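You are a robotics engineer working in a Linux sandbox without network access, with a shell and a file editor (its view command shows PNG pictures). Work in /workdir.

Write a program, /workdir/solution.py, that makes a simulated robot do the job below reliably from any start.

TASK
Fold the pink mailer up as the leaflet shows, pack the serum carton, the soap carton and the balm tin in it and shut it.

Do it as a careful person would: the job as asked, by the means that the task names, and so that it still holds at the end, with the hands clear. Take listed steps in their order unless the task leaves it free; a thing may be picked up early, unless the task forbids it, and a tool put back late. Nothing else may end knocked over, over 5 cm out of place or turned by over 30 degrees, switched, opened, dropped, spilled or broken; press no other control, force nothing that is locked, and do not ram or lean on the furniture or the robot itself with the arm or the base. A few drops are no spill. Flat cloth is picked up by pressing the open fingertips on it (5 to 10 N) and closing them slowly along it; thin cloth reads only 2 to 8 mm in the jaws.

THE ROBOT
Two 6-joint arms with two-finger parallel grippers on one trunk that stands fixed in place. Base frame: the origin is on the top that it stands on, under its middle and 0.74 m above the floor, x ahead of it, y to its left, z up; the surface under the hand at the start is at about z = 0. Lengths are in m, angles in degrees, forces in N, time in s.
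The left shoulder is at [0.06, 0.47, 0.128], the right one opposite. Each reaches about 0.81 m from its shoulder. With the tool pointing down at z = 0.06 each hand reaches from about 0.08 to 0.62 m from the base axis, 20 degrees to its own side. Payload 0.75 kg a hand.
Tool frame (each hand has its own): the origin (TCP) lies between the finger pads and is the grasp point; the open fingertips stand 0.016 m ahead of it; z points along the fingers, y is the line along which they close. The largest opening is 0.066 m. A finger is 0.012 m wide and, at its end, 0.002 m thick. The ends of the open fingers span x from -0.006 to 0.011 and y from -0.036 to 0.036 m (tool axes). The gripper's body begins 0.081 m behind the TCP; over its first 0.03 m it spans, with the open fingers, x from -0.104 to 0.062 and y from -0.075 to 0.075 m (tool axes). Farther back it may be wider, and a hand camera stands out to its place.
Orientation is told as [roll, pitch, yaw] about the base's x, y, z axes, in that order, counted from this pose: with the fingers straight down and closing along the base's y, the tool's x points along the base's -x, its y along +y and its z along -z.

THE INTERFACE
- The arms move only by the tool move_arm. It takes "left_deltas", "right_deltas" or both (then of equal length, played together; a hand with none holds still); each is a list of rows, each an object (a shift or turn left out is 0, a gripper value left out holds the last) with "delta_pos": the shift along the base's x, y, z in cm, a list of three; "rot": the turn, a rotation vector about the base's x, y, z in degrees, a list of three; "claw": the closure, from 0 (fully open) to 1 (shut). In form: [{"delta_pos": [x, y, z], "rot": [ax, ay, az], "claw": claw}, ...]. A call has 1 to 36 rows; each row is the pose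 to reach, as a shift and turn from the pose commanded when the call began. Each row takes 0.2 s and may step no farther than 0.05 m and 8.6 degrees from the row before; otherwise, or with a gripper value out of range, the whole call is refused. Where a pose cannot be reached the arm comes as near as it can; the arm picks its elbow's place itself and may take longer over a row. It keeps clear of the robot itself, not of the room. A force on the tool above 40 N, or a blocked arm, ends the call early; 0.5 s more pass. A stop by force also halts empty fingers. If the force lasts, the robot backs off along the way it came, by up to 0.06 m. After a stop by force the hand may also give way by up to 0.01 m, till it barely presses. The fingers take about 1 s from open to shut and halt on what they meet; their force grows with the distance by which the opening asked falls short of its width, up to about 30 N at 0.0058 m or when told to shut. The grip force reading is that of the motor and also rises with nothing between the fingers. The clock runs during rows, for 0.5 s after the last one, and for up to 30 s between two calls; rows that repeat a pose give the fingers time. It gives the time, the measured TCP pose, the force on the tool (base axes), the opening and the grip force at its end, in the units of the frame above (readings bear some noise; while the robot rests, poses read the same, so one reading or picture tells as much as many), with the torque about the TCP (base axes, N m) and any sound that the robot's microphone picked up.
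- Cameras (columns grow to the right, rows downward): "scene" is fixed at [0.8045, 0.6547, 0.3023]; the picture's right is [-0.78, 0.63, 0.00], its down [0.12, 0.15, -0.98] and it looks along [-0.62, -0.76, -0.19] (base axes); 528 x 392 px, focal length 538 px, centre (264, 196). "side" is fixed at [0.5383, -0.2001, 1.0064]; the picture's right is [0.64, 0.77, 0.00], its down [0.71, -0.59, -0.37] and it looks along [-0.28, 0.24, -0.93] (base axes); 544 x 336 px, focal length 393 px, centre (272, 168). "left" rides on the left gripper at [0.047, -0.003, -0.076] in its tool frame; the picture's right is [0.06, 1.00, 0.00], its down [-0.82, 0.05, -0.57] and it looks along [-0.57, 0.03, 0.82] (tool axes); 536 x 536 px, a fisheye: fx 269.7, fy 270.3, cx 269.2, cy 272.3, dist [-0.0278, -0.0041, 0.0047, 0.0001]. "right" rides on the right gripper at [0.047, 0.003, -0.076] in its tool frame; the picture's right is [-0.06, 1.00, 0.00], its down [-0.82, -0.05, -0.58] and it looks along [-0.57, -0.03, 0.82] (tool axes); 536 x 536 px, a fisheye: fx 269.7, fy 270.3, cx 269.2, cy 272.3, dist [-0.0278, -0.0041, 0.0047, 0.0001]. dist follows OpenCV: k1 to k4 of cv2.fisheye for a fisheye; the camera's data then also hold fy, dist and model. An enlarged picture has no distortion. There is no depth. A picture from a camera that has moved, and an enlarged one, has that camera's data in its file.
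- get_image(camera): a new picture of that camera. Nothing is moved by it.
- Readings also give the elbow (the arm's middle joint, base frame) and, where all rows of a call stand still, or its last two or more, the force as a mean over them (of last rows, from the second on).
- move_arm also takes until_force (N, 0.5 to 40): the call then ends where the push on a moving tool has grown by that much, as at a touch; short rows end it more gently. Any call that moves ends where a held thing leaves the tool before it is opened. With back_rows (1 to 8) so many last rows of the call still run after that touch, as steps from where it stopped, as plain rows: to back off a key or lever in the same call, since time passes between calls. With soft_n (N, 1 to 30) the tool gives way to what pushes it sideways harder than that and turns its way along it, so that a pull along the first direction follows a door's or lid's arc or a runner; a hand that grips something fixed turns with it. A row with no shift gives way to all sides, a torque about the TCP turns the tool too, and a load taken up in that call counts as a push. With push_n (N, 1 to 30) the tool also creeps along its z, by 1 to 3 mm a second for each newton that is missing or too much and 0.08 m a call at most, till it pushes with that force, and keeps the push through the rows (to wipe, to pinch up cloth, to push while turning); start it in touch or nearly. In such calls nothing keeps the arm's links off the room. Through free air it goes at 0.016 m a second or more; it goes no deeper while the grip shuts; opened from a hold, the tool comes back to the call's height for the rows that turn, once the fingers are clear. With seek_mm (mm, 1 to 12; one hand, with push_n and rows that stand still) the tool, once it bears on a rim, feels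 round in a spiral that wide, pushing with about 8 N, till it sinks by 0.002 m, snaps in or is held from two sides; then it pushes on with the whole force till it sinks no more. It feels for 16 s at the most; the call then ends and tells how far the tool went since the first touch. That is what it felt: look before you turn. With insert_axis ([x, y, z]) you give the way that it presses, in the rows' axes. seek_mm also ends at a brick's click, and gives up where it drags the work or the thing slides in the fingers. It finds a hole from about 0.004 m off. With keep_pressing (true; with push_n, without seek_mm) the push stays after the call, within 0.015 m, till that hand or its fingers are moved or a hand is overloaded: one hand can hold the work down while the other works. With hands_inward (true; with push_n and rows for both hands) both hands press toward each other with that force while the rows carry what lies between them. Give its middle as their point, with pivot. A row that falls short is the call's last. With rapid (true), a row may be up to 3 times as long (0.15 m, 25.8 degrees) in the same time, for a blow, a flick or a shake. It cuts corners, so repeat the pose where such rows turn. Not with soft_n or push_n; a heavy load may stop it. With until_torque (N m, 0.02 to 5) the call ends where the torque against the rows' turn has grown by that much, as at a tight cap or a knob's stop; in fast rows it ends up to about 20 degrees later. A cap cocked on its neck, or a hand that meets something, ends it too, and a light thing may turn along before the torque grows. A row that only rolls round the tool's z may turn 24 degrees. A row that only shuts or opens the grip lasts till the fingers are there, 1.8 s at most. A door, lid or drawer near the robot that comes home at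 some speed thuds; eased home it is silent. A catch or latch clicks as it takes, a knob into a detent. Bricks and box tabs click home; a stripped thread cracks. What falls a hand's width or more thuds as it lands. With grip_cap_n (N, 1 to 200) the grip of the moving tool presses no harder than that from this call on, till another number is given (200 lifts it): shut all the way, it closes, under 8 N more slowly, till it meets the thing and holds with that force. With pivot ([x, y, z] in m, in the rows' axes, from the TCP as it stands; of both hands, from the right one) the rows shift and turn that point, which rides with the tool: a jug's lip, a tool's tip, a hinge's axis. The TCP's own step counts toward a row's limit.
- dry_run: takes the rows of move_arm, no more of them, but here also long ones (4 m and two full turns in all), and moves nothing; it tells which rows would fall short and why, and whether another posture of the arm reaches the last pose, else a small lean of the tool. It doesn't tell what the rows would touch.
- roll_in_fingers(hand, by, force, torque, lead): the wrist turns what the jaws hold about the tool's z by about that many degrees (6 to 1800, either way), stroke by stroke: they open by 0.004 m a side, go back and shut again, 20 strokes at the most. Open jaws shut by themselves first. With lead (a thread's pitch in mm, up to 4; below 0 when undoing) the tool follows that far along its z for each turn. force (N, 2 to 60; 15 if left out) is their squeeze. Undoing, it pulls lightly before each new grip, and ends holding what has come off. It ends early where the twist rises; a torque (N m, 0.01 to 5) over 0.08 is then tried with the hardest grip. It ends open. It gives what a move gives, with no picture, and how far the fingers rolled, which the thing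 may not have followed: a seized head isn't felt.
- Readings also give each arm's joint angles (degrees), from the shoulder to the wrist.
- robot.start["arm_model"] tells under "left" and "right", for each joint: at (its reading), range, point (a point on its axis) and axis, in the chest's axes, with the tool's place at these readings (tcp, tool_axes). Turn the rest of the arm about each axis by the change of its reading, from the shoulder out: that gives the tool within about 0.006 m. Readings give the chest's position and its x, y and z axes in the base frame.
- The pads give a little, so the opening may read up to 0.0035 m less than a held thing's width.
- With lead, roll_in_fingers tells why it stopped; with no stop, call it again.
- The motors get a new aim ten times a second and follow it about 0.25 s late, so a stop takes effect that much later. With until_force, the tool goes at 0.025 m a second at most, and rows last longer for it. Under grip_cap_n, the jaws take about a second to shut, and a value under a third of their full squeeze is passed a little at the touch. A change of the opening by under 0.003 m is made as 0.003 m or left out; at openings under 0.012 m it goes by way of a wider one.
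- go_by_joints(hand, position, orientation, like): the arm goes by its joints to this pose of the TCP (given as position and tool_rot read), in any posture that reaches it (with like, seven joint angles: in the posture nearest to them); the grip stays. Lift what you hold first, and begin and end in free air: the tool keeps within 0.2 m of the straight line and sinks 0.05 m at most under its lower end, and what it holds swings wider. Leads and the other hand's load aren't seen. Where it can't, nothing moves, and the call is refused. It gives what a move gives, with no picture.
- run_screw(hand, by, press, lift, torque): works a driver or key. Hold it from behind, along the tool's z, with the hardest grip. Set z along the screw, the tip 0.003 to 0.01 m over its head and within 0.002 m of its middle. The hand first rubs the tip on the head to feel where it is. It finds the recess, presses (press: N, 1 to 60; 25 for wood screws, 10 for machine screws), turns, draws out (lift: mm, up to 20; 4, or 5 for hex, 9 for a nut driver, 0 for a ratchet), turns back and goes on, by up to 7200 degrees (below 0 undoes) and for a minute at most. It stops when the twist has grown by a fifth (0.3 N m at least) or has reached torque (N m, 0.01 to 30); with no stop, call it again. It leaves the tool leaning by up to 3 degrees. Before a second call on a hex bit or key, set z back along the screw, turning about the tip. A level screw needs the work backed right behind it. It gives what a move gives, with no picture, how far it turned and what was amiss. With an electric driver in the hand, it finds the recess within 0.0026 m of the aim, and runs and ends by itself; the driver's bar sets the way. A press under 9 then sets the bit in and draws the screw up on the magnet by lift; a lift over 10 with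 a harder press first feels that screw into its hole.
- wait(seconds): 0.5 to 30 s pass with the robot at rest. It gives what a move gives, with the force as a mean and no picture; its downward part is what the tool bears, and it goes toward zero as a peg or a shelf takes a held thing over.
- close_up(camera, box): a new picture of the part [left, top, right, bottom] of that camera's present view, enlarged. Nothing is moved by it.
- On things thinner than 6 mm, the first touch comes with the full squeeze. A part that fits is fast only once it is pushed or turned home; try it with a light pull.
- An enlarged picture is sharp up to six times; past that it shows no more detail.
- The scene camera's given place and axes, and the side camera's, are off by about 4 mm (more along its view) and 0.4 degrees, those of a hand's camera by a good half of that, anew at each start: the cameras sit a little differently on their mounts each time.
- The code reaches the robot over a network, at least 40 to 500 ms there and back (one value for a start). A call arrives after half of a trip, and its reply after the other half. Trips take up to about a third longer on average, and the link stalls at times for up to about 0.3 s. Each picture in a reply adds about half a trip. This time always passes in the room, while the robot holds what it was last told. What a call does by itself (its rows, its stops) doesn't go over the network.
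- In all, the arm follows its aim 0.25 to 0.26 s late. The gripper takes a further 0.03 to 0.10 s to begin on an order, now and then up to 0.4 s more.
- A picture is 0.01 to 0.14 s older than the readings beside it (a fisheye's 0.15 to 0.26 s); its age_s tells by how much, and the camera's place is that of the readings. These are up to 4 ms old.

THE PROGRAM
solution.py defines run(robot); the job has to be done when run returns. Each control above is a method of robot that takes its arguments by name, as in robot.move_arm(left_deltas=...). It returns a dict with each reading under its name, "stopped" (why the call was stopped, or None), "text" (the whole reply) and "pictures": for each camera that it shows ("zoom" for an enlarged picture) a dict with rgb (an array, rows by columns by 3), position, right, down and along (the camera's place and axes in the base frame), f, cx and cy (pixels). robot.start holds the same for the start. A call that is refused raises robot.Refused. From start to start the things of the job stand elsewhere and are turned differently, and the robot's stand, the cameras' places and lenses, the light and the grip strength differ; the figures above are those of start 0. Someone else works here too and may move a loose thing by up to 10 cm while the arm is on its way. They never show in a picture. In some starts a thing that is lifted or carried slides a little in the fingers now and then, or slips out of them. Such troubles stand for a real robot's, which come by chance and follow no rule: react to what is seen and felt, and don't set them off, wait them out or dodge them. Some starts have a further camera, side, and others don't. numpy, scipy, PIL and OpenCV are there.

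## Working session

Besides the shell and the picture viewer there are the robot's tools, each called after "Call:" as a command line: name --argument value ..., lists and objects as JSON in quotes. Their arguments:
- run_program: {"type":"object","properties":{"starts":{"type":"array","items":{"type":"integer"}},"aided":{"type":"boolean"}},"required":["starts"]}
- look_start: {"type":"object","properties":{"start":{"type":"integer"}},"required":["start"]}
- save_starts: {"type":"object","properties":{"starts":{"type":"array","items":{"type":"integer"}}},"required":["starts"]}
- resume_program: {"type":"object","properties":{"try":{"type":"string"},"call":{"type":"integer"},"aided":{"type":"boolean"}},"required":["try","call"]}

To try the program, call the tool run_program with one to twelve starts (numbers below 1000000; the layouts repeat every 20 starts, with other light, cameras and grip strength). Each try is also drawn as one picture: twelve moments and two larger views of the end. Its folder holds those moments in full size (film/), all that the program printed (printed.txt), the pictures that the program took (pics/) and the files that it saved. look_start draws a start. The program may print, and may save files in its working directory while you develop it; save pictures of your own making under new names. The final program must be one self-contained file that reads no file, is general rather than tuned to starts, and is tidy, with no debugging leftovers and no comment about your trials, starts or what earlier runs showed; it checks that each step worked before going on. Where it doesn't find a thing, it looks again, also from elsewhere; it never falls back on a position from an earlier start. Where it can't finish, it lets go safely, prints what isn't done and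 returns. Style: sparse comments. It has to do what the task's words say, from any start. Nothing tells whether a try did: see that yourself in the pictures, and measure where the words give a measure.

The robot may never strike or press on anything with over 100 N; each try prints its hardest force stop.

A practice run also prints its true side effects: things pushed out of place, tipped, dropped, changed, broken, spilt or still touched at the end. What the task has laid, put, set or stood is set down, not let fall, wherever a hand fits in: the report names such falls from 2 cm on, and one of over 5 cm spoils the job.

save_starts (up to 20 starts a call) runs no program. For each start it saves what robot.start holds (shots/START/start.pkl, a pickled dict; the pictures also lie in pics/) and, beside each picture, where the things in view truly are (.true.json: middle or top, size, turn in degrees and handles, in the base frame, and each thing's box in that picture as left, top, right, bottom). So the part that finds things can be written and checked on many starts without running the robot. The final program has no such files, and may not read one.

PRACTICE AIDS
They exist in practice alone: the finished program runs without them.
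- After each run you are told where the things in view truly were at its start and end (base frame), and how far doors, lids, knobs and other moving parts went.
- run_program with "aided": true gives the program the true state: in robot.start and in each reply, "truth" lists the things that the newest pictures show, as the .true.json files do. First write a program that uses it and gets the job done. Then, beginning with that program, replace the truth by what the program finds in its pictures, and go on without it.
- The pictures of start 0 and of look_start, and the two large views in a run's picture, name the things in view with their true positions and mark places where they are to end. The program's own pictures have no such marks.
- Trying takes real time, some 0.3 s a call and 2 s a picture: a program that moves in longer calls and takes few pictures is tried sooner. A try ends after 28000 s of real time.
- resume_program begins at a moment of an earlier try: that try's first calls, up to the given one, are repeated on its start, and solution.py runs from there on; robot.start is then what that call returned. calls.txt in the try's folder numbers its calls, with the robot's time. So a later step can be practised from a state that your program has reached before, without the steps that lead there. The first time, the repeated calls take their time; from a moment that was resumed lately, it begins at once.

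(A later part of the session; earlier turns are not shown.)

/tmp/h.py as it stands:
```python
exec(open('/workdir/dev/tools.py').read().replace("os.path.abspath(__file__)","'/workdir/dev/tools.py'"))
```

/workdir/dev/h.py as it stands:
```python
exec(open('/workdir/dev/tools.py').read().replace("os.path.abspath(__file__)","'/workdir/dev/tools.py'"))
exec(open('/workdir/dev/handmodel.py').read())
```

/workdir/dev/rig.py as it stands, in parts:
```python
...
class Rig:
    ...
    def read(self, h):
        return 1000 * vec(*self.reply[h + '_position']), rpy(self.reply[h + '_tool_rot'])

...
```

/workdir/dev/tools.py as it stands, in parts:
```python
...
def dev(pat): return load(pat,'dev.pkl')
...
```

View /workdir/runs/058_start3/film.png

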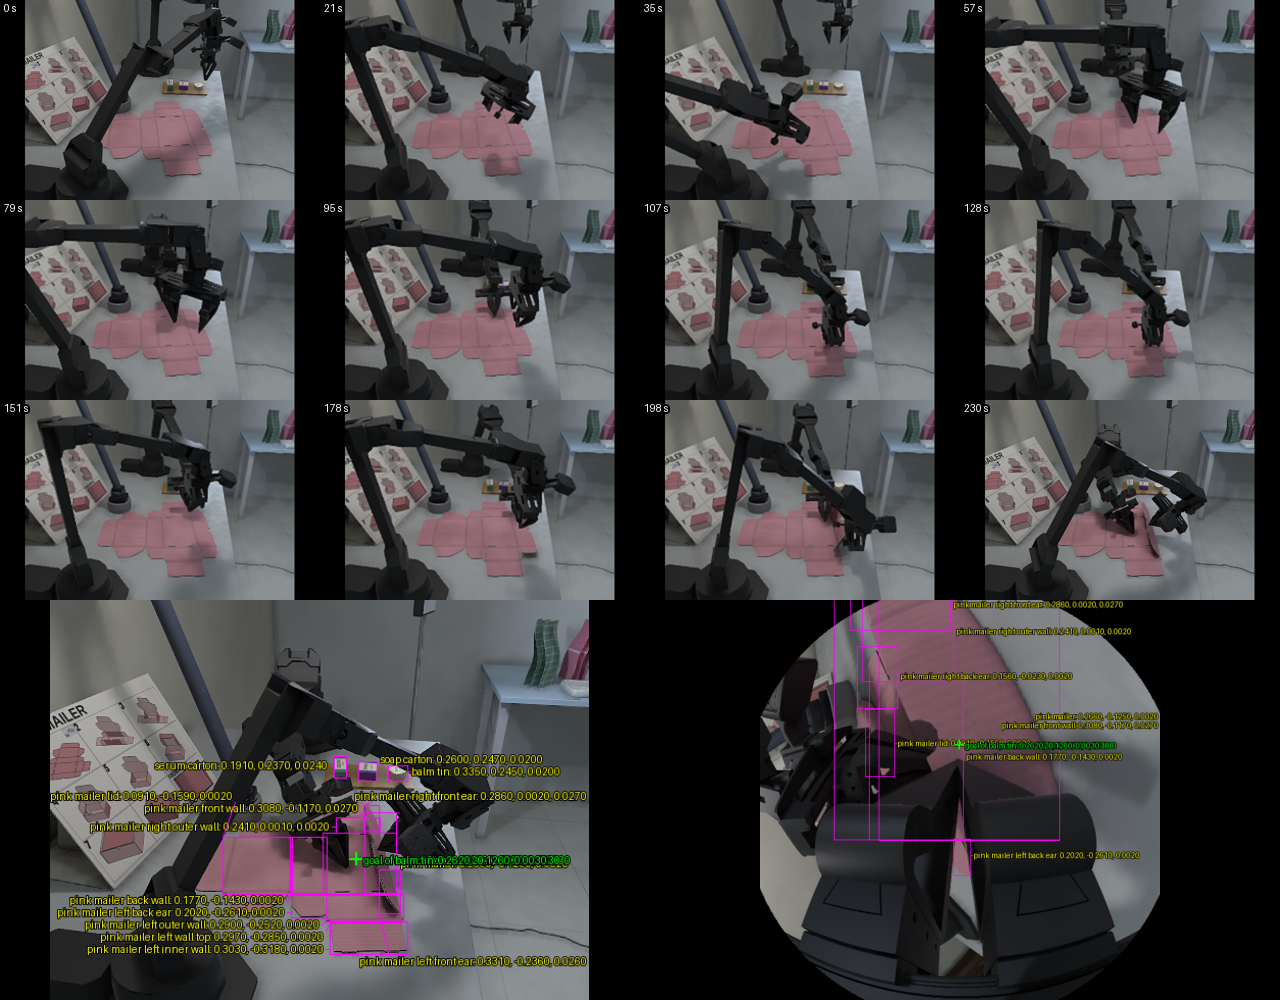

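```bash
cd /workdir; ./tr "'058_start3',36,95" | grep -v settle; ./tr "'058_start5',36,200" | grep -v "settle\|land" | tail -32; sed -n 150,160p runs/058_start3/calls.txt | cut -c1-400
```

```text
37 square_blank/see:855 |R [36 -165 161] d[0.8 0. 0.6] F[0 0 1] P[0 0 0] w66.0
39    see [ 247.6 -129.5   14.1] 
41 square_blank/pin/land:581 |L [21 80 97] d[0.6 0.4 0.5] F[-1 2 0] P[0 0 0] w0.0
42 square_blank/pin/land:582 |L [22 79 16] d[1.8 -0.7 2.8] F[0 0 2] P[0 0 0] w0.0
45 square_blank/pin/land:584 |L [20 78 8] d[-0.1 -2.2 2.8] F[0 2 9] P[0 0 -3] w0.0
46 square_blank/pin:592 |L [20 79 6] d[-0.3 -0.9 -0.2] F[1 -3 5] P[0 0 -5] w0.0
47 square_blank/pin/land:581 |R [21 -80 95] d[0.8 0.3 1. ] F[-1 0 0] P[0 0 0] w0.0
48 square_blank/pin/land:582 |R [21 -80 11] d[0.8 0.1 0.4] F[0 1 1] P[0 0 0] w0.0
51 square_blank/pin/land:584 |R [20 -79 4] d[0.4 0.5 1.1] F[0 0 8] P[0 0 -3] w0.0
52 square_blank/pin:592 |R [20 -79 4] d[0.4 0.6 -0. ] F[1 1 6] P[0 0 -5] w0.0
53 square_blank/drag:602 |L [52 67 6] d[-12.4 -2.1 -0.1] F[-3 5 10] P[0 0 -5] w0.0 |R [35 -90 3] d[-1. -1.4 -0.1] F[-4 -2 8] P[0 0 -5] w0.0
54 square_blank/rise:571 |L [19 79 57] d[-1.1 -0.6 -3.4] F[0 0 -2] P[0 0 0] w0.0
55 square_blank/see/rise:571 |R [20 -81 135] d[0.1 -1.1 -0.4] F[1 0 -1] P[0 0 0] w0.0
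56 square_blank/see:855 |R [35 -166 161] d[-0.1 -1. 0.6] F[1 2 1] P[0 0 0] w66.0
58    see [ 268.4 -131.2   11.6] 
60 square_blank/pin/land:581 |L [19 80 95] d[-0.6 -0.1 -1.1] F[0 0 -2] P[0 0 0] w0.0
61 square_blank/pin/land:582 |L [21 79 15] d[0.8 -1.2 1.7] F[0 -1 1] P[0 0 0] w0.0
64 square_blank/pin/land:584 |L [20 79 6] d[-0. -0.9 1.2] F[-1 -2 6] P[0 0 -3] w0.0
65 square_blank/pin:592 |L [20 79 6] d[-0. -0.6 -0.1] F[0 -3 8] P[0 0 -5] w0.0
66 square_blank/pin/land:581 |R [21 -81 94] d[1.3 -0.7 0.9] F[-2 -2 0] P[0 0 0] w0.0
67 square_blank/pin/land:582 |R [22 -80 12] d[1.6 -0.3 1.4] F[0 0 0] P[0 0 0] w0.0
70 square_blank/pin/land:584 |R [19 -79 3] d[-0.5 0.7 0.9] F[-2 0 9] P[0 0 -3] w0.0
71 square_blank/pin:592 |R [20 -79 3] d[-0.5 0.7 -0.1] F[-2 0 9] P[0 0 -5] w0.0
72 square_blank/drag:602 |L [28 76 6] d[-13.3 -2. -0.4] F[-4 4 10] P[0 0 -5] w0.0 |R [20 -80 3] d[-0.2 0.5 -0.1] F[-2 1 8] P[0 0 -5] w0.0
73 square_blank/rise:571 |L [21 81 57] d[1.5 1. -3.3] F[0 0 -1] P[0 0 0] w0.0
74 square_blank/see/rise:571 |R [19 -81 132] d[-0.6 -1. -2.6] F[0 1 -2] P[0 0 0] w0.0
75 square_blank/see:855 |R [36 -166 159] d[0.6 -0.8 -0.5] F[2 2 1] P[0 0 0] w65.5
77    see [ 269.6 -131.6   11. ] 
79 square_blank/pin/land:581 |L [21 80 94] d[0.6 0.3 -1.8] F[1 0 -2] P[0 0 0] w0.0
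80 square_blank/pin/land:582 |L [21 79 15] d[0.9 -0.9 2. ] F[1 -1 1] P[0 0 0] w0.0
83 square_blank/pin/land:584 |L [21 78 6] d[0.6 -1.7 0.7] F[0 -1 10] P[0 0 -3] w0.0
84 square_blank/pin:592 |L [20 80 6] d[-0.2 -0.1 0. ] F[1 -3 7] P[0 0 -5] w0.0
85 square_blank/pin/land:581 |R [21 -81 94] d[1.1 -0.7 0.6] F[-2 -1 0] P[0 0 0] w0.0
86 square_blank/pin/land:582 |R [21 -80 12] d[1.3 0.3 1. ] F[0 0 0] P[0 0 0] w0.0
88 square_blank/pin/land:584 |R [20 -79 4] d[-0.3 0.8 1.1] F[0 -2 14] P[0 0 -3] w0.0
89 square_blank/pin:592 |R [20 -79 4] d[-0.3 0.8 0. ] F[0 0 13] P[0 0 -5] w0.0
90 square_blank/drag:602 |L [26 76 6] d[-13.8 -2.9 0.1] F[-4 5 10] P[0 0 -5] w0.0 |R [20 -80 3] d[-0.4 -0.1 -0.2] F[0 1 11] P[0 0 -5] w0.0
91 square_blank/rise:571 |L [19 79 57] d[-1.2 -0.5 -2.8] F[0 0 -2] P[0 0 0] w0.0
92 square_blank/see/rise:571 |R [19 -81 134] d[-0.5 -0.9 -0.6] F[-1 0 -2] P[0 0 0] w0.0
93 square_blank/see:855 |R [35 -165 160] d[0.4 0.3 0. ] F[2 1 0] P[0 0 0] w66.0
95    see [ 269.6 -130.8   10.5] 
82 square_blank/pin:592 |R [21 -79 4] d[0.6 0.8 0. ] F[1 1 10] P[0 0 -5] w0.0
83 square_blank/drag:602 |L [20 81 6] d[7.1 3.1 0.1] F[3 -1 5] P[0 0 -5] w0.0 |R [22 -79 3] d[-4.2 2.6 -0. ] F[-6 -2 12] P[0 0 -5] w0.0
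84 square_blank/rise:571 |L [22 80 61] d[1.7 0.1 0.5] F[-1 0 -2] P[0 0 0] w0.0
85 square_blank/see/rise:571 |R [21 -80 135] d[1.3 0.3 -0.5] F[0 1 -2] P[0 0 0] w0.0
86 square_blank/see:855 |R [35 -165 160] d[-0.4 0.2 -0.1] F[1 1 0] P[0 0 0] w66.0
88    see [ 280.1 -124.6    0.5] 
95 front_wall/hold/pin:592 |L [86 50 5] d[1. -0.4 -0.8] F[0 1 24] P[0 0 -18] w0.0
97    see [ 279.9 -125.2    0.3] 
102 front_wall/lift:612 |R [87 -132 3] d[2.1 -5.8 0.7] F[-4 -4 2] P[0 0 -1] w42.9
103 front_wall/lift:613 |R [87 -128 3] d[2. -1.7 1.2] F[-1 -8 2] P[0 7 -1] w43.7
104 front_wall/lift:614 |R [87 -112 42] d[1.9 -13.9 -7.7] F[-2 -10 5] P[0 3 -6] w43.7 frea-=45
105 front_wall/lift:615 |R [84 -110 61] d[-0.7 1. -0.8] F[2 1 -1] P[0 0 0] w42.1 frea-=22
106 front_wall/see/rise:571 |R [86 -111 135] d[1. -0.8 -0.2] F[0 0 -1] P[0 0 0] w42.1
107 front_wall/see:855 |R [35 -163 159] d[0.5 1.7 -1.1] F[2 1 0] P[0 0 0] w65.5
109    see [ 280.1 -125.     0. ] 
111 front_wall/hold/rise:571 |L [84 52 20] d[-0.8 0.6 -2.2] F[0 0 -1] P[0 0 0] w0.0
117 front_wall/hold/pin:592 |L [31 44 6] d[0.6 -0.7 -0.5] F[3 -7 23] P[0 0 -18] w0.0
119    see [ 279.1 -124.4    0.5] 
121 front_wall/wedge_front_wall:635 |R [105 -152 70] d[0.2 -0.2 1. ] F[-1 0 1] P[0 0 0] w65.5
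122 front_wall/wedge_front_wall:636 |R [105 -145 29] d[0.1 -0.7 -0.6] F[1 1 1] P[0 0 0] w65.5
125 front_wall/wedge_front_wall:638 |R [111 -68 28] d[6.6 -8.6 -0.4] F[-4 -12 3] P[0 4 0] w66.0 frea-=37 front=7
126 front_wall/wedge_front_wall:639 |R [86 -68 60] d[3.6 -8.2 -6.1] F[6 -5 -5] P[-4 0 3] w66.0 frea-=36 front=65
127 front_wall/wedge_front_wall:640 |R [101 -154 40] d[-1.4 0.8 -0.3] F[1 0 -2] P[0 0 0] w65.5 frea-=24 front=31
128 front_wall/see/rise:571 |R [103 -154 134] d[0.3 0.2 -0.5] F[0 0 -1] P[0 0 0] w65.5
129 front_wall/see:855 |R [36 -166 161] d[1.3 -0.6 0.6] F[0 -1 -2] P[0 0 0] w65.5
131    see [ 279.1 -122.2    0.6] 
133 front_wall/hold/rise:571 |L [33 43 20] d[1.2 0.7 -2.3] F[0 2 0] P[0 0 0] w0.0
138 front_wall/hold/pin:592 |L [-18 -23 4] d[-0.4 -0.7 -0.5] F[0 -2 26] P[0 0 -18] w0.0
140    see [ 278.9 -121.8    0.8] 
142 front_wall/fold:622 |R [135 -22 76] d[-0.2 -0.4 0.9] F[-3 -1 -1] P[0 0 0] w0.0
143 front_wall/fold:623 |R [138 -22 10] d[0.2 -0.1 -0.8] F[0 0 0] P[0 0 0] w0.0
144 front_wall/fold:577 |L [-19 -23 8] d[-1.3 -0.8 4.2] F[0 2 0] P[1 0 -18] w0.0 |R [50 -27 38] d[38.4 -4.9 26.8] F[-1 -1 -1] P[-2 0 -10] w0.0 front=67 frea-=21 STOP stopped in row 23 (right hand): the force on the tool passed
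150 218.5 s get_image
151 218.6 s close_up
152 218.8 s close_up
153 223.4 s move_arm
154 225.2 s move_arm
155 229.5 s move_arm
```

```bash
cd /workdir; ls runs/058_start5/film; python3 - <<'E'
exec(open('/workdir/dev/h.py').read())
for s in (0,2,3,5,6):
    d=dev('058_start%d'%s); print(s,d['gauge'],d['log'][-1]['reply']['text'][:1500],'\n')
E
```

```text
00_0s.png
01_17s.png
02_41s.png
03_66s.png
04_83s.png
05_98s.png
06_117s.png
07_139s.png
08_166s.png
09_207s.png
10_245s.png
11_278s.png
0 [-4.1 -0.5  0.1] t: 340.8
left_position: [0.1748, -0.0801, 0.0142]
left_tool_rot: [-34.2, -4.9, 26.1]
left_wrist_force: [0.1, 1.6, -0.5]
left_wrist_torque: [0.06, -0.01, 0.05]
left_grip_width: 0.0
left_gripper_force: 22.9
left_joint angles: [83.4, 32.5, 0.0, 92.1, -33.1, 27.8, 133.7]
left_elbow: [0.0838, 0.2601, 0.3491]
right_position: [0.2149, -0.2873, 0.0237]
right_tool_rot: [32.8, -2.6, 7.1]
right_wrist_force: [0.9, 0.3, -0.1]
right_wrist_torque: [-0.01, -0.03, -0.05]
right_grip_width: 0.0301
right_gripper_force: 0.0
right_joint angles: [24.8, -11.1, 0.0, 155.1, 56.7, 37.2, -30.0]
right_elbow: [0.0601, -0.4701, 0.4339]
left joints allow a turn about the tool's z of: [310.0, -40.0]
right joints allow a turn about the tool's z of: [110.0, -140.0]
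chest position: [0.0, 0.0, 0.1279]
chest axes: [[1.0, 0.0001, 0.0], [-0.0001, 1.0, 0.0], [0.0, 0.0, 1.0]]
stops so far: 1, the hardest at 48 N
stopped in row 5 (left hand): the force on the tool passed its limit at 48 N (the readings are from after the stop); the commanded pose is now the measured one 

2 [0.1 6.1 0.6] t: 883.8
left_position: [0.2247, 0.0114, 0.2102]
left_tool_rot: [-62.0, -19.6, -55.5]
left_wrist_force: [0.9, 3.9, 3.2]
left_mean force: [6.08, 25.66, 13.96]
left_wrist_torque: [-0.25, 0.13, -0.16]
left_grip_width: 0.0024
left_gripper_force: 33.2
left_joint angles: [48.7, 19.7, 0.0, 88.1, 65.6, 79.4, -36.8]
left_elbow: [0.164, 0.3521, 0.3899]
right_position: [0.1564, -0.0801, 0.1148]
right_tool_rot: [-8.6, -65.2, 101.4]
right_wrist_force: [0.3, -4.0, 1.6]
right_mean force: [-8.66, -35.82, 8.33]
right_wrist_torque: [-0.03, -0.05, -0.02]
right_grip_width: 0.002
right_gripper_force: 33.3
right_joint angles: [63.8, -3.1, 0.0, 144.1, 130.1, 34.2, -152.0]
right_elbow: [0.079, -0.4312, 0.4311]
left joints allow a turn about the tool's z of: [130.0, -210.0]
right joints allow a turn about the tool's z of: [320.0, -20.0]
chest position: [-0.0001, 0.0001, 0.1279]
chest axes: [[1.0, 0.0, 0.0], [0.0, 1.0, 0.0], [0.0, 0.0, 1.0]]
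stops so far: 1, the hardest at 40 N
stopped in row 4 (right hand): the force on the tool passed its limit at 40 N (the readings are from after the stop); the commanded pose is now the measured one 

3 [ 0.6 -3.4 -0.7] t: 229.5
left_position: [0.2503, -0.1405, 0.0159]
left_tool_rot: [-38.4, -2.8, 64.7]
left_wrist_force: [-0.5, -0.3, 3.6]
left_wrist_torque: [0.01, -0.01, 0.02]
left_grip_width: 0.0
left_gripper_force: 18.5
left_joint angles: [82.4, 55.0, 0.0, 50.3, -38.7, 59.9, 161.6]
left_elbow: [0.097, 0.1931, 0.2509]
right_position: [0.3161, -0.1452, 0.0578]
right_tool_rot: [-45.3, 1.3, -112.5]
right_wrist_force: [-0.6, 0.8, 2.1]
right_wrist_torque: [0.02, -0.01, -0.01]
right_grip_width: 0.0
right_gripper_force: 18.9
right_joint angles: [34.7, 32.3, 0.0, 88.1, 37.4, 87.9, 135.5]
right_elbow: [0.2328, -0.35, 0.35]
left joints allow a turn about the tool's z of: [330.0, -10.0]
right joints allow a turn about the tool's z of: [30.0, -310.0]
chest position: [-0.0002, 0.0, 0.128]
chest axes: [[1.0, 0.0, 0.0001], [0.0, 1.0, 0.0], [-0.0001, 0.0, 1.0]]
stops so far: 1, the hardest at 40 N
stopped in row 19 (left hand): the force on the tool passed its limit at 40 N (the readings are from after the stop); the commanded pose is now the measured one 

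5 [-3.9  0.6 -0.6] t: 277.7
left_position: [0.2642, -0.1281, 0.0174]
left_tool_rot: [-35.8, 1.2, 58.5]
left_wrist_force: [0.1, 2.1, -0.3]
left_wrist_torque: [-0.03, 0.04, -0.04]
left_grip_width: 0.0
left_gripper_force: 18.7
left_joint angles: [78.7, 48.2, 0.0, 62.1, -34.0, 48.2, 155.7]
left_elbow: [0.1119, 0.2121, 0.284]
right_position: [0.3361, -0.1557, 0.044]
right_tool_rot: [-41.5, 7.0, -121.9]
right_wrist_force: [-0.5, -1.1, -1.1]
right_wrist_torque: [0.03, -0.05, -0.01]
right_grip_width: 0.0
right_gripper_force: 19.6
right_joint angles: [31.1, 28.6, 0.0, 96.1, 40.7, 76.0, 132.6]
right_elbow: [0.2282, -0.3689, 0.3629]
left joints allow a turn about the tool's z of: [330.0, -20.0]
right joints allow a turn about the tool's z of: [40.0, -300.0]
chest position: [0.0001, 0.0, 0.128]
chest axes: [[1.0, 0.0, 0.0], [0.0, 1.0, 0.0], [0.0, 0.0, 1.0]]
stops so far: 1, the hardest at 40 N
stopped in row 23 (right hand): the force on the tool passed its limit at 40 N (the readings are from after the stop); the commanded pose is now the measured one 

6 [-1.9 -1.8 -1. ] t: 452.4
left_position: [0.2899, -0.0538, 0.0784]
left_tool_rot: [-18.2, -1.3, -3.1]
left_wrist_force: [0.1, -3.5, 3.5]
left_mean force: [-4.0, -2.19, 18.7]
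left_wrist_torque: [0.11, 0.05, 0.05]
left_grip_width: 0.066
left_gripper_force: 0.1
left_joint angles: [63.6, 35.6, 0.0, 67.7, 9.0, 60.4, 56.9]
left_elbow: [0.159, 0.27, 0.337]
right_position: [0.2504, -0.1518, 0.0186]
right_tool_rot: [1.6, 9.0, -87.5]
right_wrist_force: [0.4, -0.4, -0.1]
right_mean force: [-1.29, 4.26, 39.82]
right_wrist_torque: [0.0, 0.0, -0.03]
right_grip_width: 0.0
right_gripper_force: 0.0
right_joint angles: [57.0, 10.8, 0.0, 120.0, 5.9, 41.1, 140.4]
right_elbow: [0.1222, -0.374, 0.412]
left joints allow a turn about the tool's z of: [230.0, -110.0]
right joints allow a turn about the tool's z of: [30.0, -310.0]
chest position: [-0.0001, -0.0, 0.128]
chest axes: [[1.0, 0.0, 0.0], [0.0, 1.0, 0.0], [0.0, 0.0, 1.0]]
stops so far: 1, the hardest at 41 N
stopped in row 9 (right hand): the force on the tool passed its limit at 41 N (the readings are from after the stop); the commanded pose is now the measured one 
```

View /workdir/runs/058_start5/film.png

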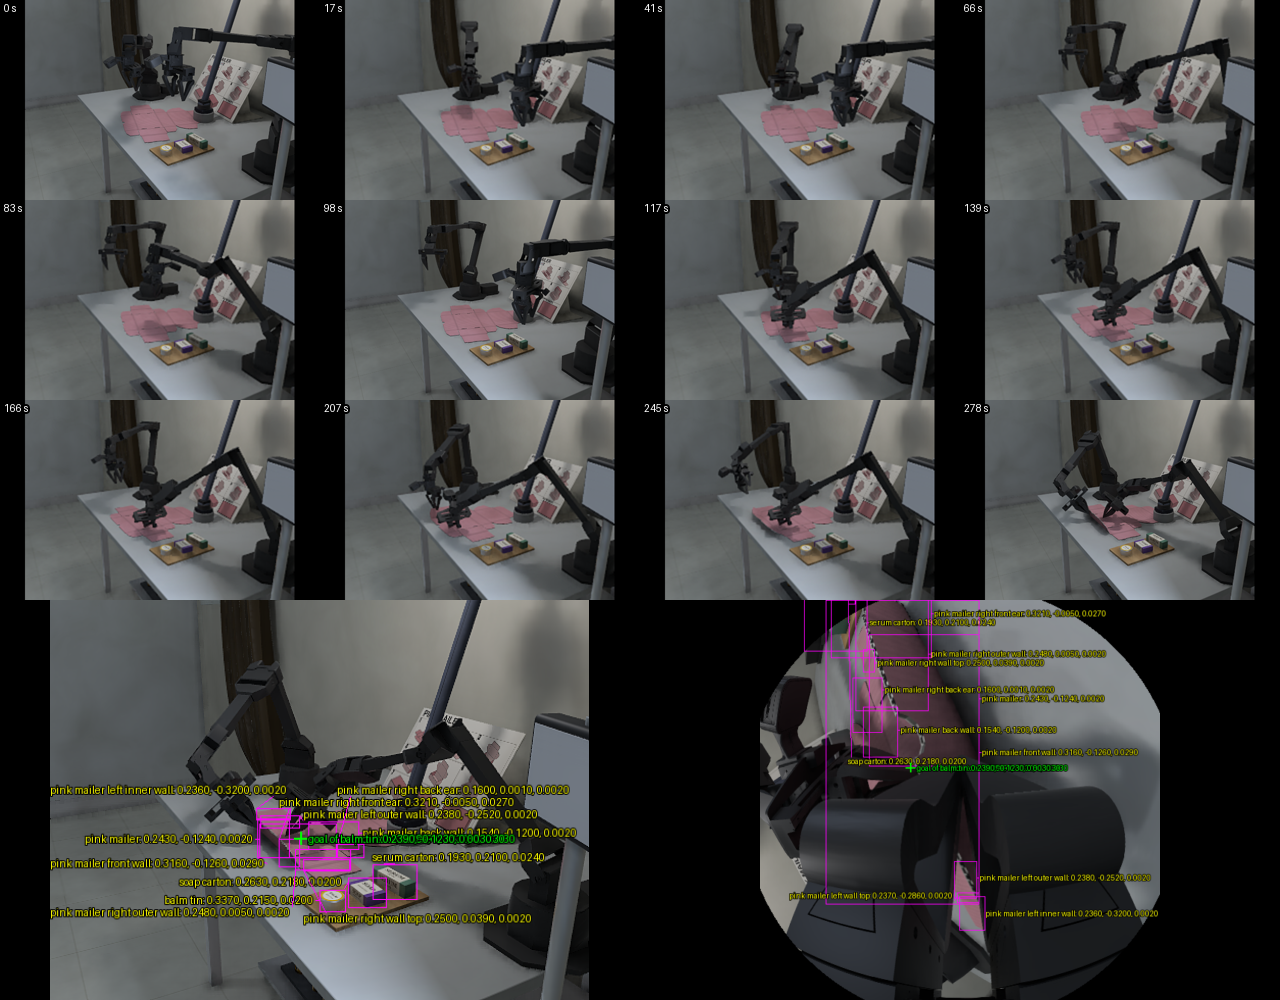

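```bash
cd /workdir; echo S0; ./tr "'058_start0',-36" | grep -v "settle\|rise\|see:"; echo S1; ./tr "'058_start1',-75" | grep -v "settle\|rise\|see:\|land"
```

```text
S0
175    see [ 270.6 -125.3    6.9] 
177 right_ears/ears/lift/land:581 |R [-86 -136 83] d[1.7 -1.3 -0.1] F[1 1 0] P[0 0 0] w42.1
178 right_ears/ears/lift/land:582 |R [-87 -134 9] d[1.3 0.2 -0.9] F[1 0 0] P[0 0 0] w42.1
181 right_ears/ears/lift/land:584 |R [-88 -135 3] d[-0. -0.5 1.1] F[-1 -2 14] P[0 0 -3] w41.9
182 right_ears/ears/lift:612 |R [-88 -134 2] d[0.1 -7.3 0.2] F[-5 -16 19] P[0 0 -1] w43.9
183 right_ears/ears/lift:613 |R [-88 -127 4] d[0.5 -0.8 1.7] F[-1 -9 0] P[0 7 -1] w43.4
184 right_ears/ears/lift:614 |R [-92 -99 48] d[-3.9 -0.1 -1.3] F[0 -2 1] P[0 3 -6] w42.1 baea-=8
185 right_ears/ears/lift:615 |R [-90 -109 63] d[-1.7 1.7 0.7] F[2 3 0] P[0 0 0] w42.1
189    see [ 270.7 -124.8    7.1] 
191 right_ears/ears/lift/land:581 |R [-87 -134 83] d[0.6 0.8 0. ] F[1 1 0] P[0 0 0] w42.1
192 right_ears/ears/lift/land:582 |R [-89 -135 9] d[-0.9 -0.2 -1.3] F[0 0 1] P[0 0 0] w42.1
195 right_ears/ears/lift/land:584 |R [-88 -135 3] d[0.3 -0.6 1.1] F[0 -2 10] P[0 0 -3] w42.1
196 right_ears/ears/lift:612 |R [-88 -134 2] d[0.3 -7.5 0.4] F[-6 -13 15] P[0 0 -1] w43.7
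197 right_ears/ears/lift:613 |R [-87 -126 4] d[1. 0.3 2.3] F[-1 -9 2] P[0 7 -1] w43.6
198 right_ears/ears/lift:614 |R [-91 -101 48] d[-2.6 -2. -1.8] F[-2 -2 0] P[0 3 -6] w42.1 baea-=61
199 right_ears/ears/lift:615 |R [-87 -112 62] d[0.6 -1.1 -0.3] F[1 2 -1] P[0 0 0] w42.1 baea-=28
203    see [ 270.6 -124.6    6.9] 
205 right_ears/ears/fold:622 |R [-88 -153 80] d[-0.4 1.5 -0.4] F[1 1 0] P[0 0 0] w30.1
206 right_ears/ears/fold:623 |R [-89 -157 17] d[-0.9 -1.1 -1.4] F[1 0 1] P[0 0 0] w30.1 baea-=26
207 right_ears/ears/fold:577 |L [-85 50 4] d[2.6 5.9 0.3] F[0 2 0] P[0 0 -18] w0.0 |R [-81 -143 11] d[6.9 -103. -5.7] F[1 0 0] P[0 0 -2] w30.1 baea-=20 STOP stopped in row 5 (left hand): the force on the tool passed i
S1
146 front_wall/hold/pin:592 |L [-19 -21 4] d[-0.5 0.7 -0.5] F[-2 6 23] P[0 0 -18] w0.0
148    see [ 283.5 -124.1   -0.2] 
150 front_wall/fold:622 |R [135 -23 77] d[-0.1 -1.1 1.1] F[-4 -2 0] P[0 0 0] w0.0
151 front_wall/fold:623 |R [137 -23 11] d[-0.4 -0.8 0. ] F[0 0 1] P[0 0 0] w0.0
152 front_wall/fold:577 |L [-41 -30 4] d[-22.8 -8.1 -0.5] F[-8 6 27] P[1 0 -18] w0.0 |R [40 -35 7] d[27.9 -13.1 -4.8] F[20 -2 9] P[-2 0 -10] w0.0 front=96
153 front_wall/fold:626 frea-=22
154 front_wall/fold:577 |L [-42 -30 4] d[-24.4 -7.7 -0.6] F[-3 -6 19] P[0 0 -18] w0.0 |R [87 -22 77] d[-0.8 -0. -0.4] F[-2 -2 0] P[0 0 0] w0.0 front=55
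158    see [ 260.3 -134.1   -6.1] 
160 front_wall/fold:622 |R [135 -23 76] d[-0.3 -1.1 0.6] F[-3 -1 0] P[0 0 0] w0.0
161 front_wall/fold:623 |R [138 -22 11] d[-0.1 0.2 -0.4] F[-1 -1 0] P[0 0 0] w0.0
162 front_wall/fold:577 |L [-15 -21 4] d[-21.6 -9.9 -0.6] F[-7 4 28] P[1 0 -18] w0.0 |R [20 -25 18] d[8.1 -3.1 6.2] F[5 -4 22] P[-2 0 -10] w0.0 front=161 frea-=-76 frea+=-76
163 front_wall/fold:626 frea-=-79 frea+=-79
164 front_wall/fold:577 |L [-15 -21 4] d[-21.6 -9.9 -0.5] F[-3 -5 22] P[0 0 -18] w0.0 |R [87 -21 76] d[-1.4 0.6 -1.4] F[0 1 0] P[0 0 0] w0.0 front=96 frea-=-45 frea+=-45
168    see [ 260.7 -133.9   -6.4] 
176 right_ears/ears/hold/pin:592 |L [-86 45 4] d[2.4 -0.4 -0.4] F[3 -6 20] P[0 0 -18] w0.0
178    see [ 265.  -131.    -5.8] 
184 right_ears/ears/lift:612 |R [-88 -133 2] d[0.4 -6.6 0.4] F[-3 -19 27] P[0 0 -1] w43.9
185 right_ears/ears/lift:613 |R [-88 -128 3] d[0.5 -1.1 1. ] F[-1 -9 4] P[0 7 -1] w42.8
186 right_ears/ears/lift:614 |R [-88 -108 45] d[0.1 -9.6 -4.9] F[-1 -12 10] P[0 3 -6] w43.2 baea-=50
187 right_ears/ears/lift:615 |R [-91 -110 60] d[-2.8 0.9 -2. ] F[-1 2 0] P[0 0 0] w41.8 baea-=23
191    see [ 264.7 -131.    -5.9] 
193 right_ears/ears/fold:622 |R [-86 -153 82] d[1.6 1.2 1.3] F[2 1 1] P[0 0 0] w30.3
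194 right_ears/ears/fold:623 |R [-87 -155 43] d[0.8 0.8 24.1] F[0 0 2] P[0 0 0] w30.3
195 right_ears/ears/fold:577 |L [-90 43 4] d[1.7 0.5 -0.5] F[3 -7 16] P[0 0 -18] w0.0 |R [-86 -38 41] d[1.5 1.5 23.7] F[1 0 0] P[0 0 -2] w30.3
196 right_ears/ears/fold:577 |L [-90 43 4] d[1.5 0.7 -0.5] F[2 -2 16] P[0 0 -18] w0.0 |R [-88 -106 105] d[-0.1 3.2 24.3] F[0 0 -1] P[0 0 0] w30.3
200    see [ 264.7 -130.    -5.9] 
202 right_ears/ears/fold:622 |R [-87 -153 107] d[1.2 2. 26.2] F[1 1 1] P[0 0 0] w29.6
203 right_ears/ears/fold:623 |R [-88 -155 43] d[0.4 0.3 24.2] F[0 -1 0] P[0 0 0] w29.6
204 right_ears/ears/fold:577 |L [-90 42 4] d[1.4 0.7 -0.5] F[1 -1 17] P[0 0 -18] w0.0 |R [-87 -38 41] d[1.1 1.9 24.4] F[1 1 1] P[0 0 -2] w29.6
205 right_ears/ears/fold:577 |L [-90 42 4] d[1.5 0.6 -0.5] F[1 0 17] P[0 0 -18] w0.0 |R [-88 -107 105] d[-0.3 3. 24.3] F[0 0 -2] P[0 0 0] w29.6
209    see [ 264.4 -130.    -6. ] 
211 right_ears/ears/fold:622 |R [-86 -153 106] d[2.2 1.7 26.1] F[0 0 1] P[0 0 0] w29.6
212 right_ears/ears/fold:623 |R [-87 -155 44] d[1.1 0.6 24.9] F[0 1 1] P[0 0 0] w29.6
213 right_ears/ears/fold:577 |L [-90 42 4] d[1.5 0.7 -0.5] F[1 -3 19] P[0 0 -18] w0.0 |R [-86 -39 41] d[1.9 1.4 24.2] F[1 0 1] P[0 0 -2] w29.6
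214 right_ears/ears/fold:577 |L [-90 42 4] d[1.4 0.7 -0.5] F[0 0 17] P[0 0 -18] w0.0 |R [-88 -106 106] d[0.5 3.1 25.1] F[0 1 -1] P[0 0 0] w29.6
218    see [ 264.4 -130.    -6. ] 
```

```bash
cd /workdir; echo S6; ./tr "'058_start6',90" | grep -v "settle\|rise\|see:\|land" | cut -c1-230
```

```text
S6
96 front_wall/hold/pin:592 |L [84 49 6] d[-0.8 -1.1 -0.2] F[3 -5 23] P[0 0 -18] w0.0
98    see [ 282.3 -125.2   -1.3] 
105 front_wall/lift:612 |R [86 -133 3] d[0.9 -6.2 0.6] F[-5 -5 6] P[0 0 -1] w42.5
106 front_wall/lift:613 |R [85 -128 3] d[0.5 -1. 1.3] F[-1 -8 1] P[0 7 -1] w43.2
107 front_wall/lift:614 |R [85 -112 41] d[-0.2 -13.9 -8.5] F[-2 -9 5] P[0 3 -6] w43.2 frea-=44
108 front_wall/lift:615 |R [84 -111 61] d[-0.7 -0.1 -0.9] F[1 1 0] P[0 0 0] w42.2 frea-=22
112    see [ 282.1 -124.8   -1.4] 
120 front_wall/hold/pin:592 |L [31 44 6] d[0.8 -1.4 -0.1] F[4 -6 19] P[0 0 -18] w0.0
122    see [ 281.1 -123.4   -1.1] 
124 front_wall/wedge_front_wall:635 |R [105 -151 69] d[0.5 1.1 -0.4] F[-1 0 2] P[0 0 0] w66.0
125 front_wall/wedge_front_wall:636 |R [106 -143 30] d[1.1 1.3 0.4] F[1 0 0] P[0 0 0] w66.0
129 front_wall/wedge_front_wall:638 |R [110 -69 28] d[5.4 -9.4 -0.8] F[-3 -11 4] P[0 4 0] w66.0 frea-=38 front=5
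130 front_wall/wedge_front_wall:639 |R [86 -70 58] d[3.6 -10.3 -7.5] F[7 -4 -6] P[-4 0 3] w66.0 frea-=35 front=56
131 front_wall/wedge_front_wall:640 |R [102 -155 40] d[-1.2 -0.5 -0.7] F[1 0 -1] P[0 0 0] w66.0 frea-=23 front=26
135    see [ 279.3 -120.8   -1.9] 
142 front_wall/hold/pin:592 |L [-17 -22 4] d[0.7 -0.1 -0.2] F[-1 5 24] P[0 0 -18] w0.0
144    see [ 279.1 -120.8   -1.7] 
146 front_wall/fold:622 |R [136 -23 77] d[1. -1. 1.7] F[-2 -1 1] P[0 0 0] w0.0
147 front_wall/fold:623 |R [138 -23 10] d[0.4 -0.8 -0.6] F[0 0 0] P[0 0 0] w0.0
148 front_wall/fold:577 |L [-18 -20 4] d[0. 1.4 -0.4] F[0 0 19] P[1 0 -18] w0.0 |R [17 -25 18] d[5. -3. 6.4] F[4 -5 22] P[-2 0 -10] w0.0 front=161 frea-=-74 frea+=-74
149 front_wall/fold:626 frea-=-79 frea+=-79
150 front_wall/fold:577 |L [-18 -20 4] d[-0.1 1.7 -0.3] F[-3 8 25] P[0 0 -18] w0.0 |R [88 -23 77] d[-0.5 -1. 0. ] F[-2 -1 -1] P[0 0 0] w0.0 front=96 frea-=-45 frea+=-45
154    see [ 277.1 -119.8   -1.7] 
162 right_ears/ears/hold/pin:592 |L [-88 45 4] d[0. -0.5 -0.3] F[-2 1 29] P[0 0 -18] w0.0
164    see [ 277.  -119.8   -1.8] 
171 right_ears/ears/lift:612 |R [-88 -134 3] d[-0.5 -7.5 0.5] F[-5 -15 24] P[0 0 -1] w43.9
172 right_ears/ears/lift:613 |R [-88 -130 3] d[-0. -3.3 0.6] F[-2 -12 7] P[0 7 -1] w43.9
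173 right_ears/ears/lift:614 |R [-89 -109 46] d[-0.6 -10.4 -3.7] F[-3 -12 11] P[0 3 -6] w43.9 baea-=52
174 right_ears/ears/lift:615 |R [-88 -111 62] d[-0.4 0.1 -0.2] F[-1 2 -1] P[0 0 0] w42.2 baea-=25
178    see [ 277.  -119.8   -1.8] 
180 right_ears/ears/fold:622 |R [-87 -154 79] d[1.3 0.8 -1. ] F[1 1 0] P[0 0 0] w29.9
181 right_ears/ears/fold:623 |R [-88 -156 19] d[0.1 -0.1 0.2] F[0 1 2] P[0 0 0] w29.9
182 right_ears/ears/fold:577 |L [-88 44 4] d[0.1 -0.6 -0.3] F[-2 7 27] P[0 0 -18] w0.0 |R [-86 -39 18] d[1.9 1.1 1.5] F[0 -6 10] P[0 0 -2] w30.3 baea-=172
183 right_ears/ears/fold:577 |L [-88 44 4] d[0. -0.5 -0.3] F[1 -4 22] P[0 0 -18] w0.0 |R [-87 -107 80] d[1.3 2.1 -0.4] F[1 1 -1] P[0 0 0] w29.9 baea-=92
187    see [ 277.  -119.8   -1.8] 
195 right_ears/ears/hold/pin:592 |L [-23 44 4] d[1.3 -0.9 -0.1] F[2 -8 19] P[0 0 -18] w0.0
197    see [ 276.2 -118.    -1.9] 
199 right_ears/ears/sweep_front_ear:649 |R [105 -99 87] d[1.5 -0.5 0.6] F[-2 -1 0] P[0 0 0] w0.0
200 right_ears/ears/sweep_front_ear:650 |R [28 -70 16] d[3.9 -0.5 0.2] F[-3 -2 0] P[1 2 0] w0.0 frea-=137 front=86
201 right_ears/ears/sweep_front_ear:651 |R [36 -129 80] d[1.2 1.7 -1.2] F[0 0 -1] P[0 0 0] w0.0 frea-=69
202 right_ears/ears/crease_front_ear:658 |R [77 -131 84] d[0.8 -0.4 -1. ] F[2 1 1] P[0 0 0] w65.6
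203 right_ears/ears/crease_front_ear:659 |R [63 -70 40] d[1.1 -1.6 0.3] F[-2 -3 -1] P[0 0 0] w65.6 frea-=137
204 right_ears/ears/crease_front_ear:660 |R [58 -62 39] d[0.2 -2.5 -0.6] F[-3 -5 2] P[0 0 0] w7.1 frea-=172
205 right_ears/ears/crease_front_ear:661 |R [66 -64 40] d[1.3 2.1 0.3] F[-1 -1 -1] P[0 0 0] w65.6 frea-=144
206 right_ears/ears/crease_front_ear:662 |R [54 -104 38] d[-0.7 0.7 -1.7] F[2 2 -1] P[0 0 0] w65.6 frea-=95
210    see [ 276.1 -117.    -1.6] 
215    see [ 275.1 -114.4   -1.6] 
222 left_ears/ears/hold/pin:592 |R [-90 -38 4] d[-2.1 -0.1 -0.2] F[-2 -1 22] P[0 0 -18] w0.0
224    see [ 275.1 -114.5   -1.6] 
231 left_ears/ears/lift:612 |L [-87 131 3] d[1.2 4.3 0.9] F[-2 9 7] P[0 0 -1] w42.2
232 left_ears/ears/lift:613 |L [-87 128 3] d[1.2 1.7 1. ] F[0 8 0] P[0 -7 -1] w42.5
233 left_ears/ears/lift:614 |L [-88 104 42] d[0.2 5.7 -7.4] F[0 5 2] P[0 -3 -6] w41.8 baea+=57
234 left_ears/ears/lift:615 |L [-86 111 60] d[1.7 0.3 -2.4] F[0 -2 0] P[0 0 0] w41.5 baea+=25
238    see [ 275.  -114.5   -1.4] 
240 left_ears/ears/fold:622 |L [-86 154 82] d[2.3 -0.3 2. ] F[1 -2 0] P[0 0 0] w29.6
241 left_ears/ears/fold:623 |L [-88 155 23] d[-0.3 -0.4 3.9] F[1 0 0] P[0 0 0] w29.6
242 left_ears/ears/fold:577 |L [-88 42 18] d[-0.3 1.9 1.1] F[-1 6 5] P[0 0 -2] w29.6 |R [-90 -38 3] d[-2. -0.1 -0.3] F[-1 -2 29] P[0 0 -18] w0.0 baea+=172
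243 left_ears/ears/fold:577 |L [-88 109 81] d[0.3 -0.1 0.3] F[0 -3 -2] P[0 0 0] w29.6 |R [-90 -38 3] d[-2.1 0. -0.2] F[0 3 21] P[0 0 -18] w0.0 baea+=92
247    see [ 275.  -114.5   -1.4] 
255 left_ears/ears/hold/pin:592 |R [-25 -38 3] d[-1. -0.5 -0.2] F[1 -1 28] P[0 0 -24] w0.0
257    see [ 275.  -115.    -1.4] 
259 left_ears/ears/sweep_front_ear:649 |L [105 100 86] d[1.4 1.5 0.5] F[-3 3 0] P[0 0 0] w0.0
260 left_ears/ears/sweep_front_ear:650 |L [25 71 18] d[1.6 1.6 2.1] F[-2 4 1] P[1 -2 0] w0.0 frea+=135
261 left_ears/ears/sweep_front_ear:651 |L [36 132 80] d[1.5 1. -0.8] F[0 0 -2] P[0 0 0] w0.0 frea+=68
262 left_ears/ears/crease_front_ear:658 |L [76 130 86] d[0.3 -0.4 1. ] F[3 -3 0] P[0 0 0] w66.0
263 left_ears/ears/crease_front_ear:659 |L [63 71 41] d[0.3 2.3 0.8] F[-2 5 0] P[0 0 0] w66.0 frea+=137 front=88
264 left_ears/ears/crease_front_ear:660 |L [57 63 42] d[-1.3 3.2 1.6] F[-6 9 2] P[0 0 0] w7.1 frea+=172
265 left_ears/ears/crease_front_ear:661 |L [64 65 39] d[-0.7 -0.9 -0.5] F[2 -4 0] P[0 0 0] w65.6 frea+=143
266 left_ears/ears/crease_front_ear:662 |L [54 105 41] d[0.1 -0.3 1.2] F[1 -3 0] P[0 0 0] w65.6 frea+=94 front=87
270    see [ 275.  -115.    -1.4] 
275 left_crease/crease_side/lift:612 |L [1 205 3] d[1.4 3.3 0.8] F[-1 5 3] P[0 0 -1] w42.5
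276 left_crease/crease_side/lift:613 |L [2 203 3] d[1.6 2.1 0.8] F[-2 10 0] P[0 -9 -1] w43.5
277 left_crease/crease_side/lift:614 |L [-2 169 51] d[-2.2 7.1 -8.2] F[0 6 1] P[0 -3 -8] w42.5 in+=52 to+=12
278 left_crease/crease_side/lift:615 |L [0 174 73] d[0.1 1. -0.3] F[1 -2 -1] P[0 0 0] w42.2 in+=22 to+=-1
282    see [ 275.  -115.3   -1.4] 
284 left_crease/crease_side/raise_side:702 |L [8 213 83] d[-0.3 -1.1 0.8] F[1 -2 0] P[0 0 0] w40.5
285 left_crease/crease_side/raise_side:703 |L [9 214 22] d[1.2 -0.7 -0.3] F[1 0 2] P[0 0 0] w40.5
286 eft_crease/crease_side/raise_side/along_side:577 |L [7 57 116] d[-0.9 -0.4 0.6] F[-1 2 1] P[0 -2 -1] w40.5 |R [-25 -38 3] d[-0.9 -0.4 -0.3] F[-1 -1 36] P[0 2 -24] w0.0 in+=37 to+=7 ou+=86
287 eft_crease/crease_side/raise_side/along_side:577 |L [9 161 81] d[0.6 1. 0.7] F[2 -3 0] P[0 0 0] w66.0 |R [-25 -38 3] d[-1. -0.4 -0.3] F[3 3 34] P[0 0 -24] w0.0 in+=24 to+=1 ou+=40
288 left_crease/crease_side/crease_top:710 |L [8 140 57] d[0.1 0.1 1. ] F[-1 1 1] P[0 0 0] w66.0
290 eft_crease/crease_side/crease_top/along_side:577 |L [6 67 97] d[-2.3 -0.5 -0.3] F[-2 4 1] P[0 -3 -1] w66.0 |R [-25 -38 3] d[-0.8 -0.4 -0.3] F[-2 -5 35] P[0 2 -24] w0.0 in+=26 to+=4 ou+=90
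291 eft_crease/crease_side/crease_top/along_side:577 |L [5 56 76] d[-2.5 -1.3 -13.8] F[0 1 10] P[0 -4 -14] w65.3 |R [-25 -38 3] d[-0.8 -0.4 -0.4] F[-2 -6 35] P[0 3 -24] w0.0 to+=98 in+=32 ou+=88 frea+=90
292 eft_crease/crease_side/crease_top/along_side:577 |L [7 50 67] d[-1.2 -1.6 -2. ] F[0 -3 4] P[0 9 -12] w66.0 |R [-25 -38 4] d[-0.9 -0.5 0.4] F[0 0 0] P[0 -7 -24] w0.0 in+=37 STOP stopped in row 9 (right hand): the force on the t
```

```bash
cd /workdir; python3 - <<'E'
exec(open('/workdir/dev/h.py').read())
import collections
C=collections.Counter()
for s in (0,1,2,3,5,6):
    d=dev('058_start%d'%s)
    for i,e in enumerate(d['log'],1):
        for l in e['reply']['text'].split('\n'):
            if not re.match(r'(t:|left_|right_|chest|left joints|right joints|stops so)',l):
                k=re.sub(r'[-\d.]+','#',l)[:200]
                if not C[k]: print(s,i,l[:400])
                C[k]+=1
print(C.most_common(30))
d=dev('058_start1')
for i in (192,193,194): print(d['log'][i]['reply']['right_joint angles'],d['log'][i]['reply']['right_position'],d['log'][i]['reply']['t'])
print(d['log'][0]['reply'].keys())
E
```

```text
0 3 taken
0 39 2.37 times; it has an f, cx and cy of its own
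0 207 stopped in row 5 (left hand): the force on the tool passed its limit at 48 N (the readings are from after the stop); the commanded pose is now the measured one
1 194 right hand out of reach, approached as far as the arm can: row 4 (row 4: the arm would meet the robot's body; short by 0.013 m and 1.0 degrees)
2 352 heard: click, click
2 352 stopped in row 7 (left hand): the held thing left the tool; the commanded pose is now the measured one
2 532 stopped in row 4 (right hand): the force on the tool passed its limit at 40 N (the readings are from after the stop); the commanded pose is now the measured one
[('# times; it has an f, cx and cy of its own', 222), ('taken', 214), ('stopped in row # (right hand): the force on the tool passed its limit at # N (the readings are from after the stop); the commanded pose is now the measured one', 3), ('stopped in row # (left hand): the force on the tool passed its limit at # N (the readings are from after the stop); the commanded pose is now the measured one', 2), ("right hand out of reach, approached as far as the arm can: row # (row #: the arm would meet the robot's body; short by # m and # degrees)", 1), ('heard: click, click', 1), ('stopped in row # (left hand): the held thing left the tool; the commanded pose is now the measured one', 1)]
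[36.0, -40.7, 0.0, 157.3, 42.3, 42.9, 21.1] [0.1711, -0.2764, 0.1045] 347.1
[35.4, -33.5, 0.0, 162.8, 53.3, 33.8, 7.3] [0.1736, -0.2803, 0.0643] 348.6
[58.6, -10.4, 0.0, 146.3, 56.1, 16.5, 21.3] [0.1885, -0.1693, 0.0588] 354.4
dict_keys(['stopped', 'text', 't', 'left_position', 'left_tool_rot', 'left_wrist_force', 'left_wrist_torque', 'left_grip_width', 'left_gripper_force', 'left_joint angles', 'left_elbow', 'right_position', 'right_tool_rot', 'right_wrist_force', 'right_wrist_torque', 'right_grip_width', 'right_gripper_force', 'right_joint angles', 'right_elbow', 'chest position', 'chest axes', 'truth'])
```

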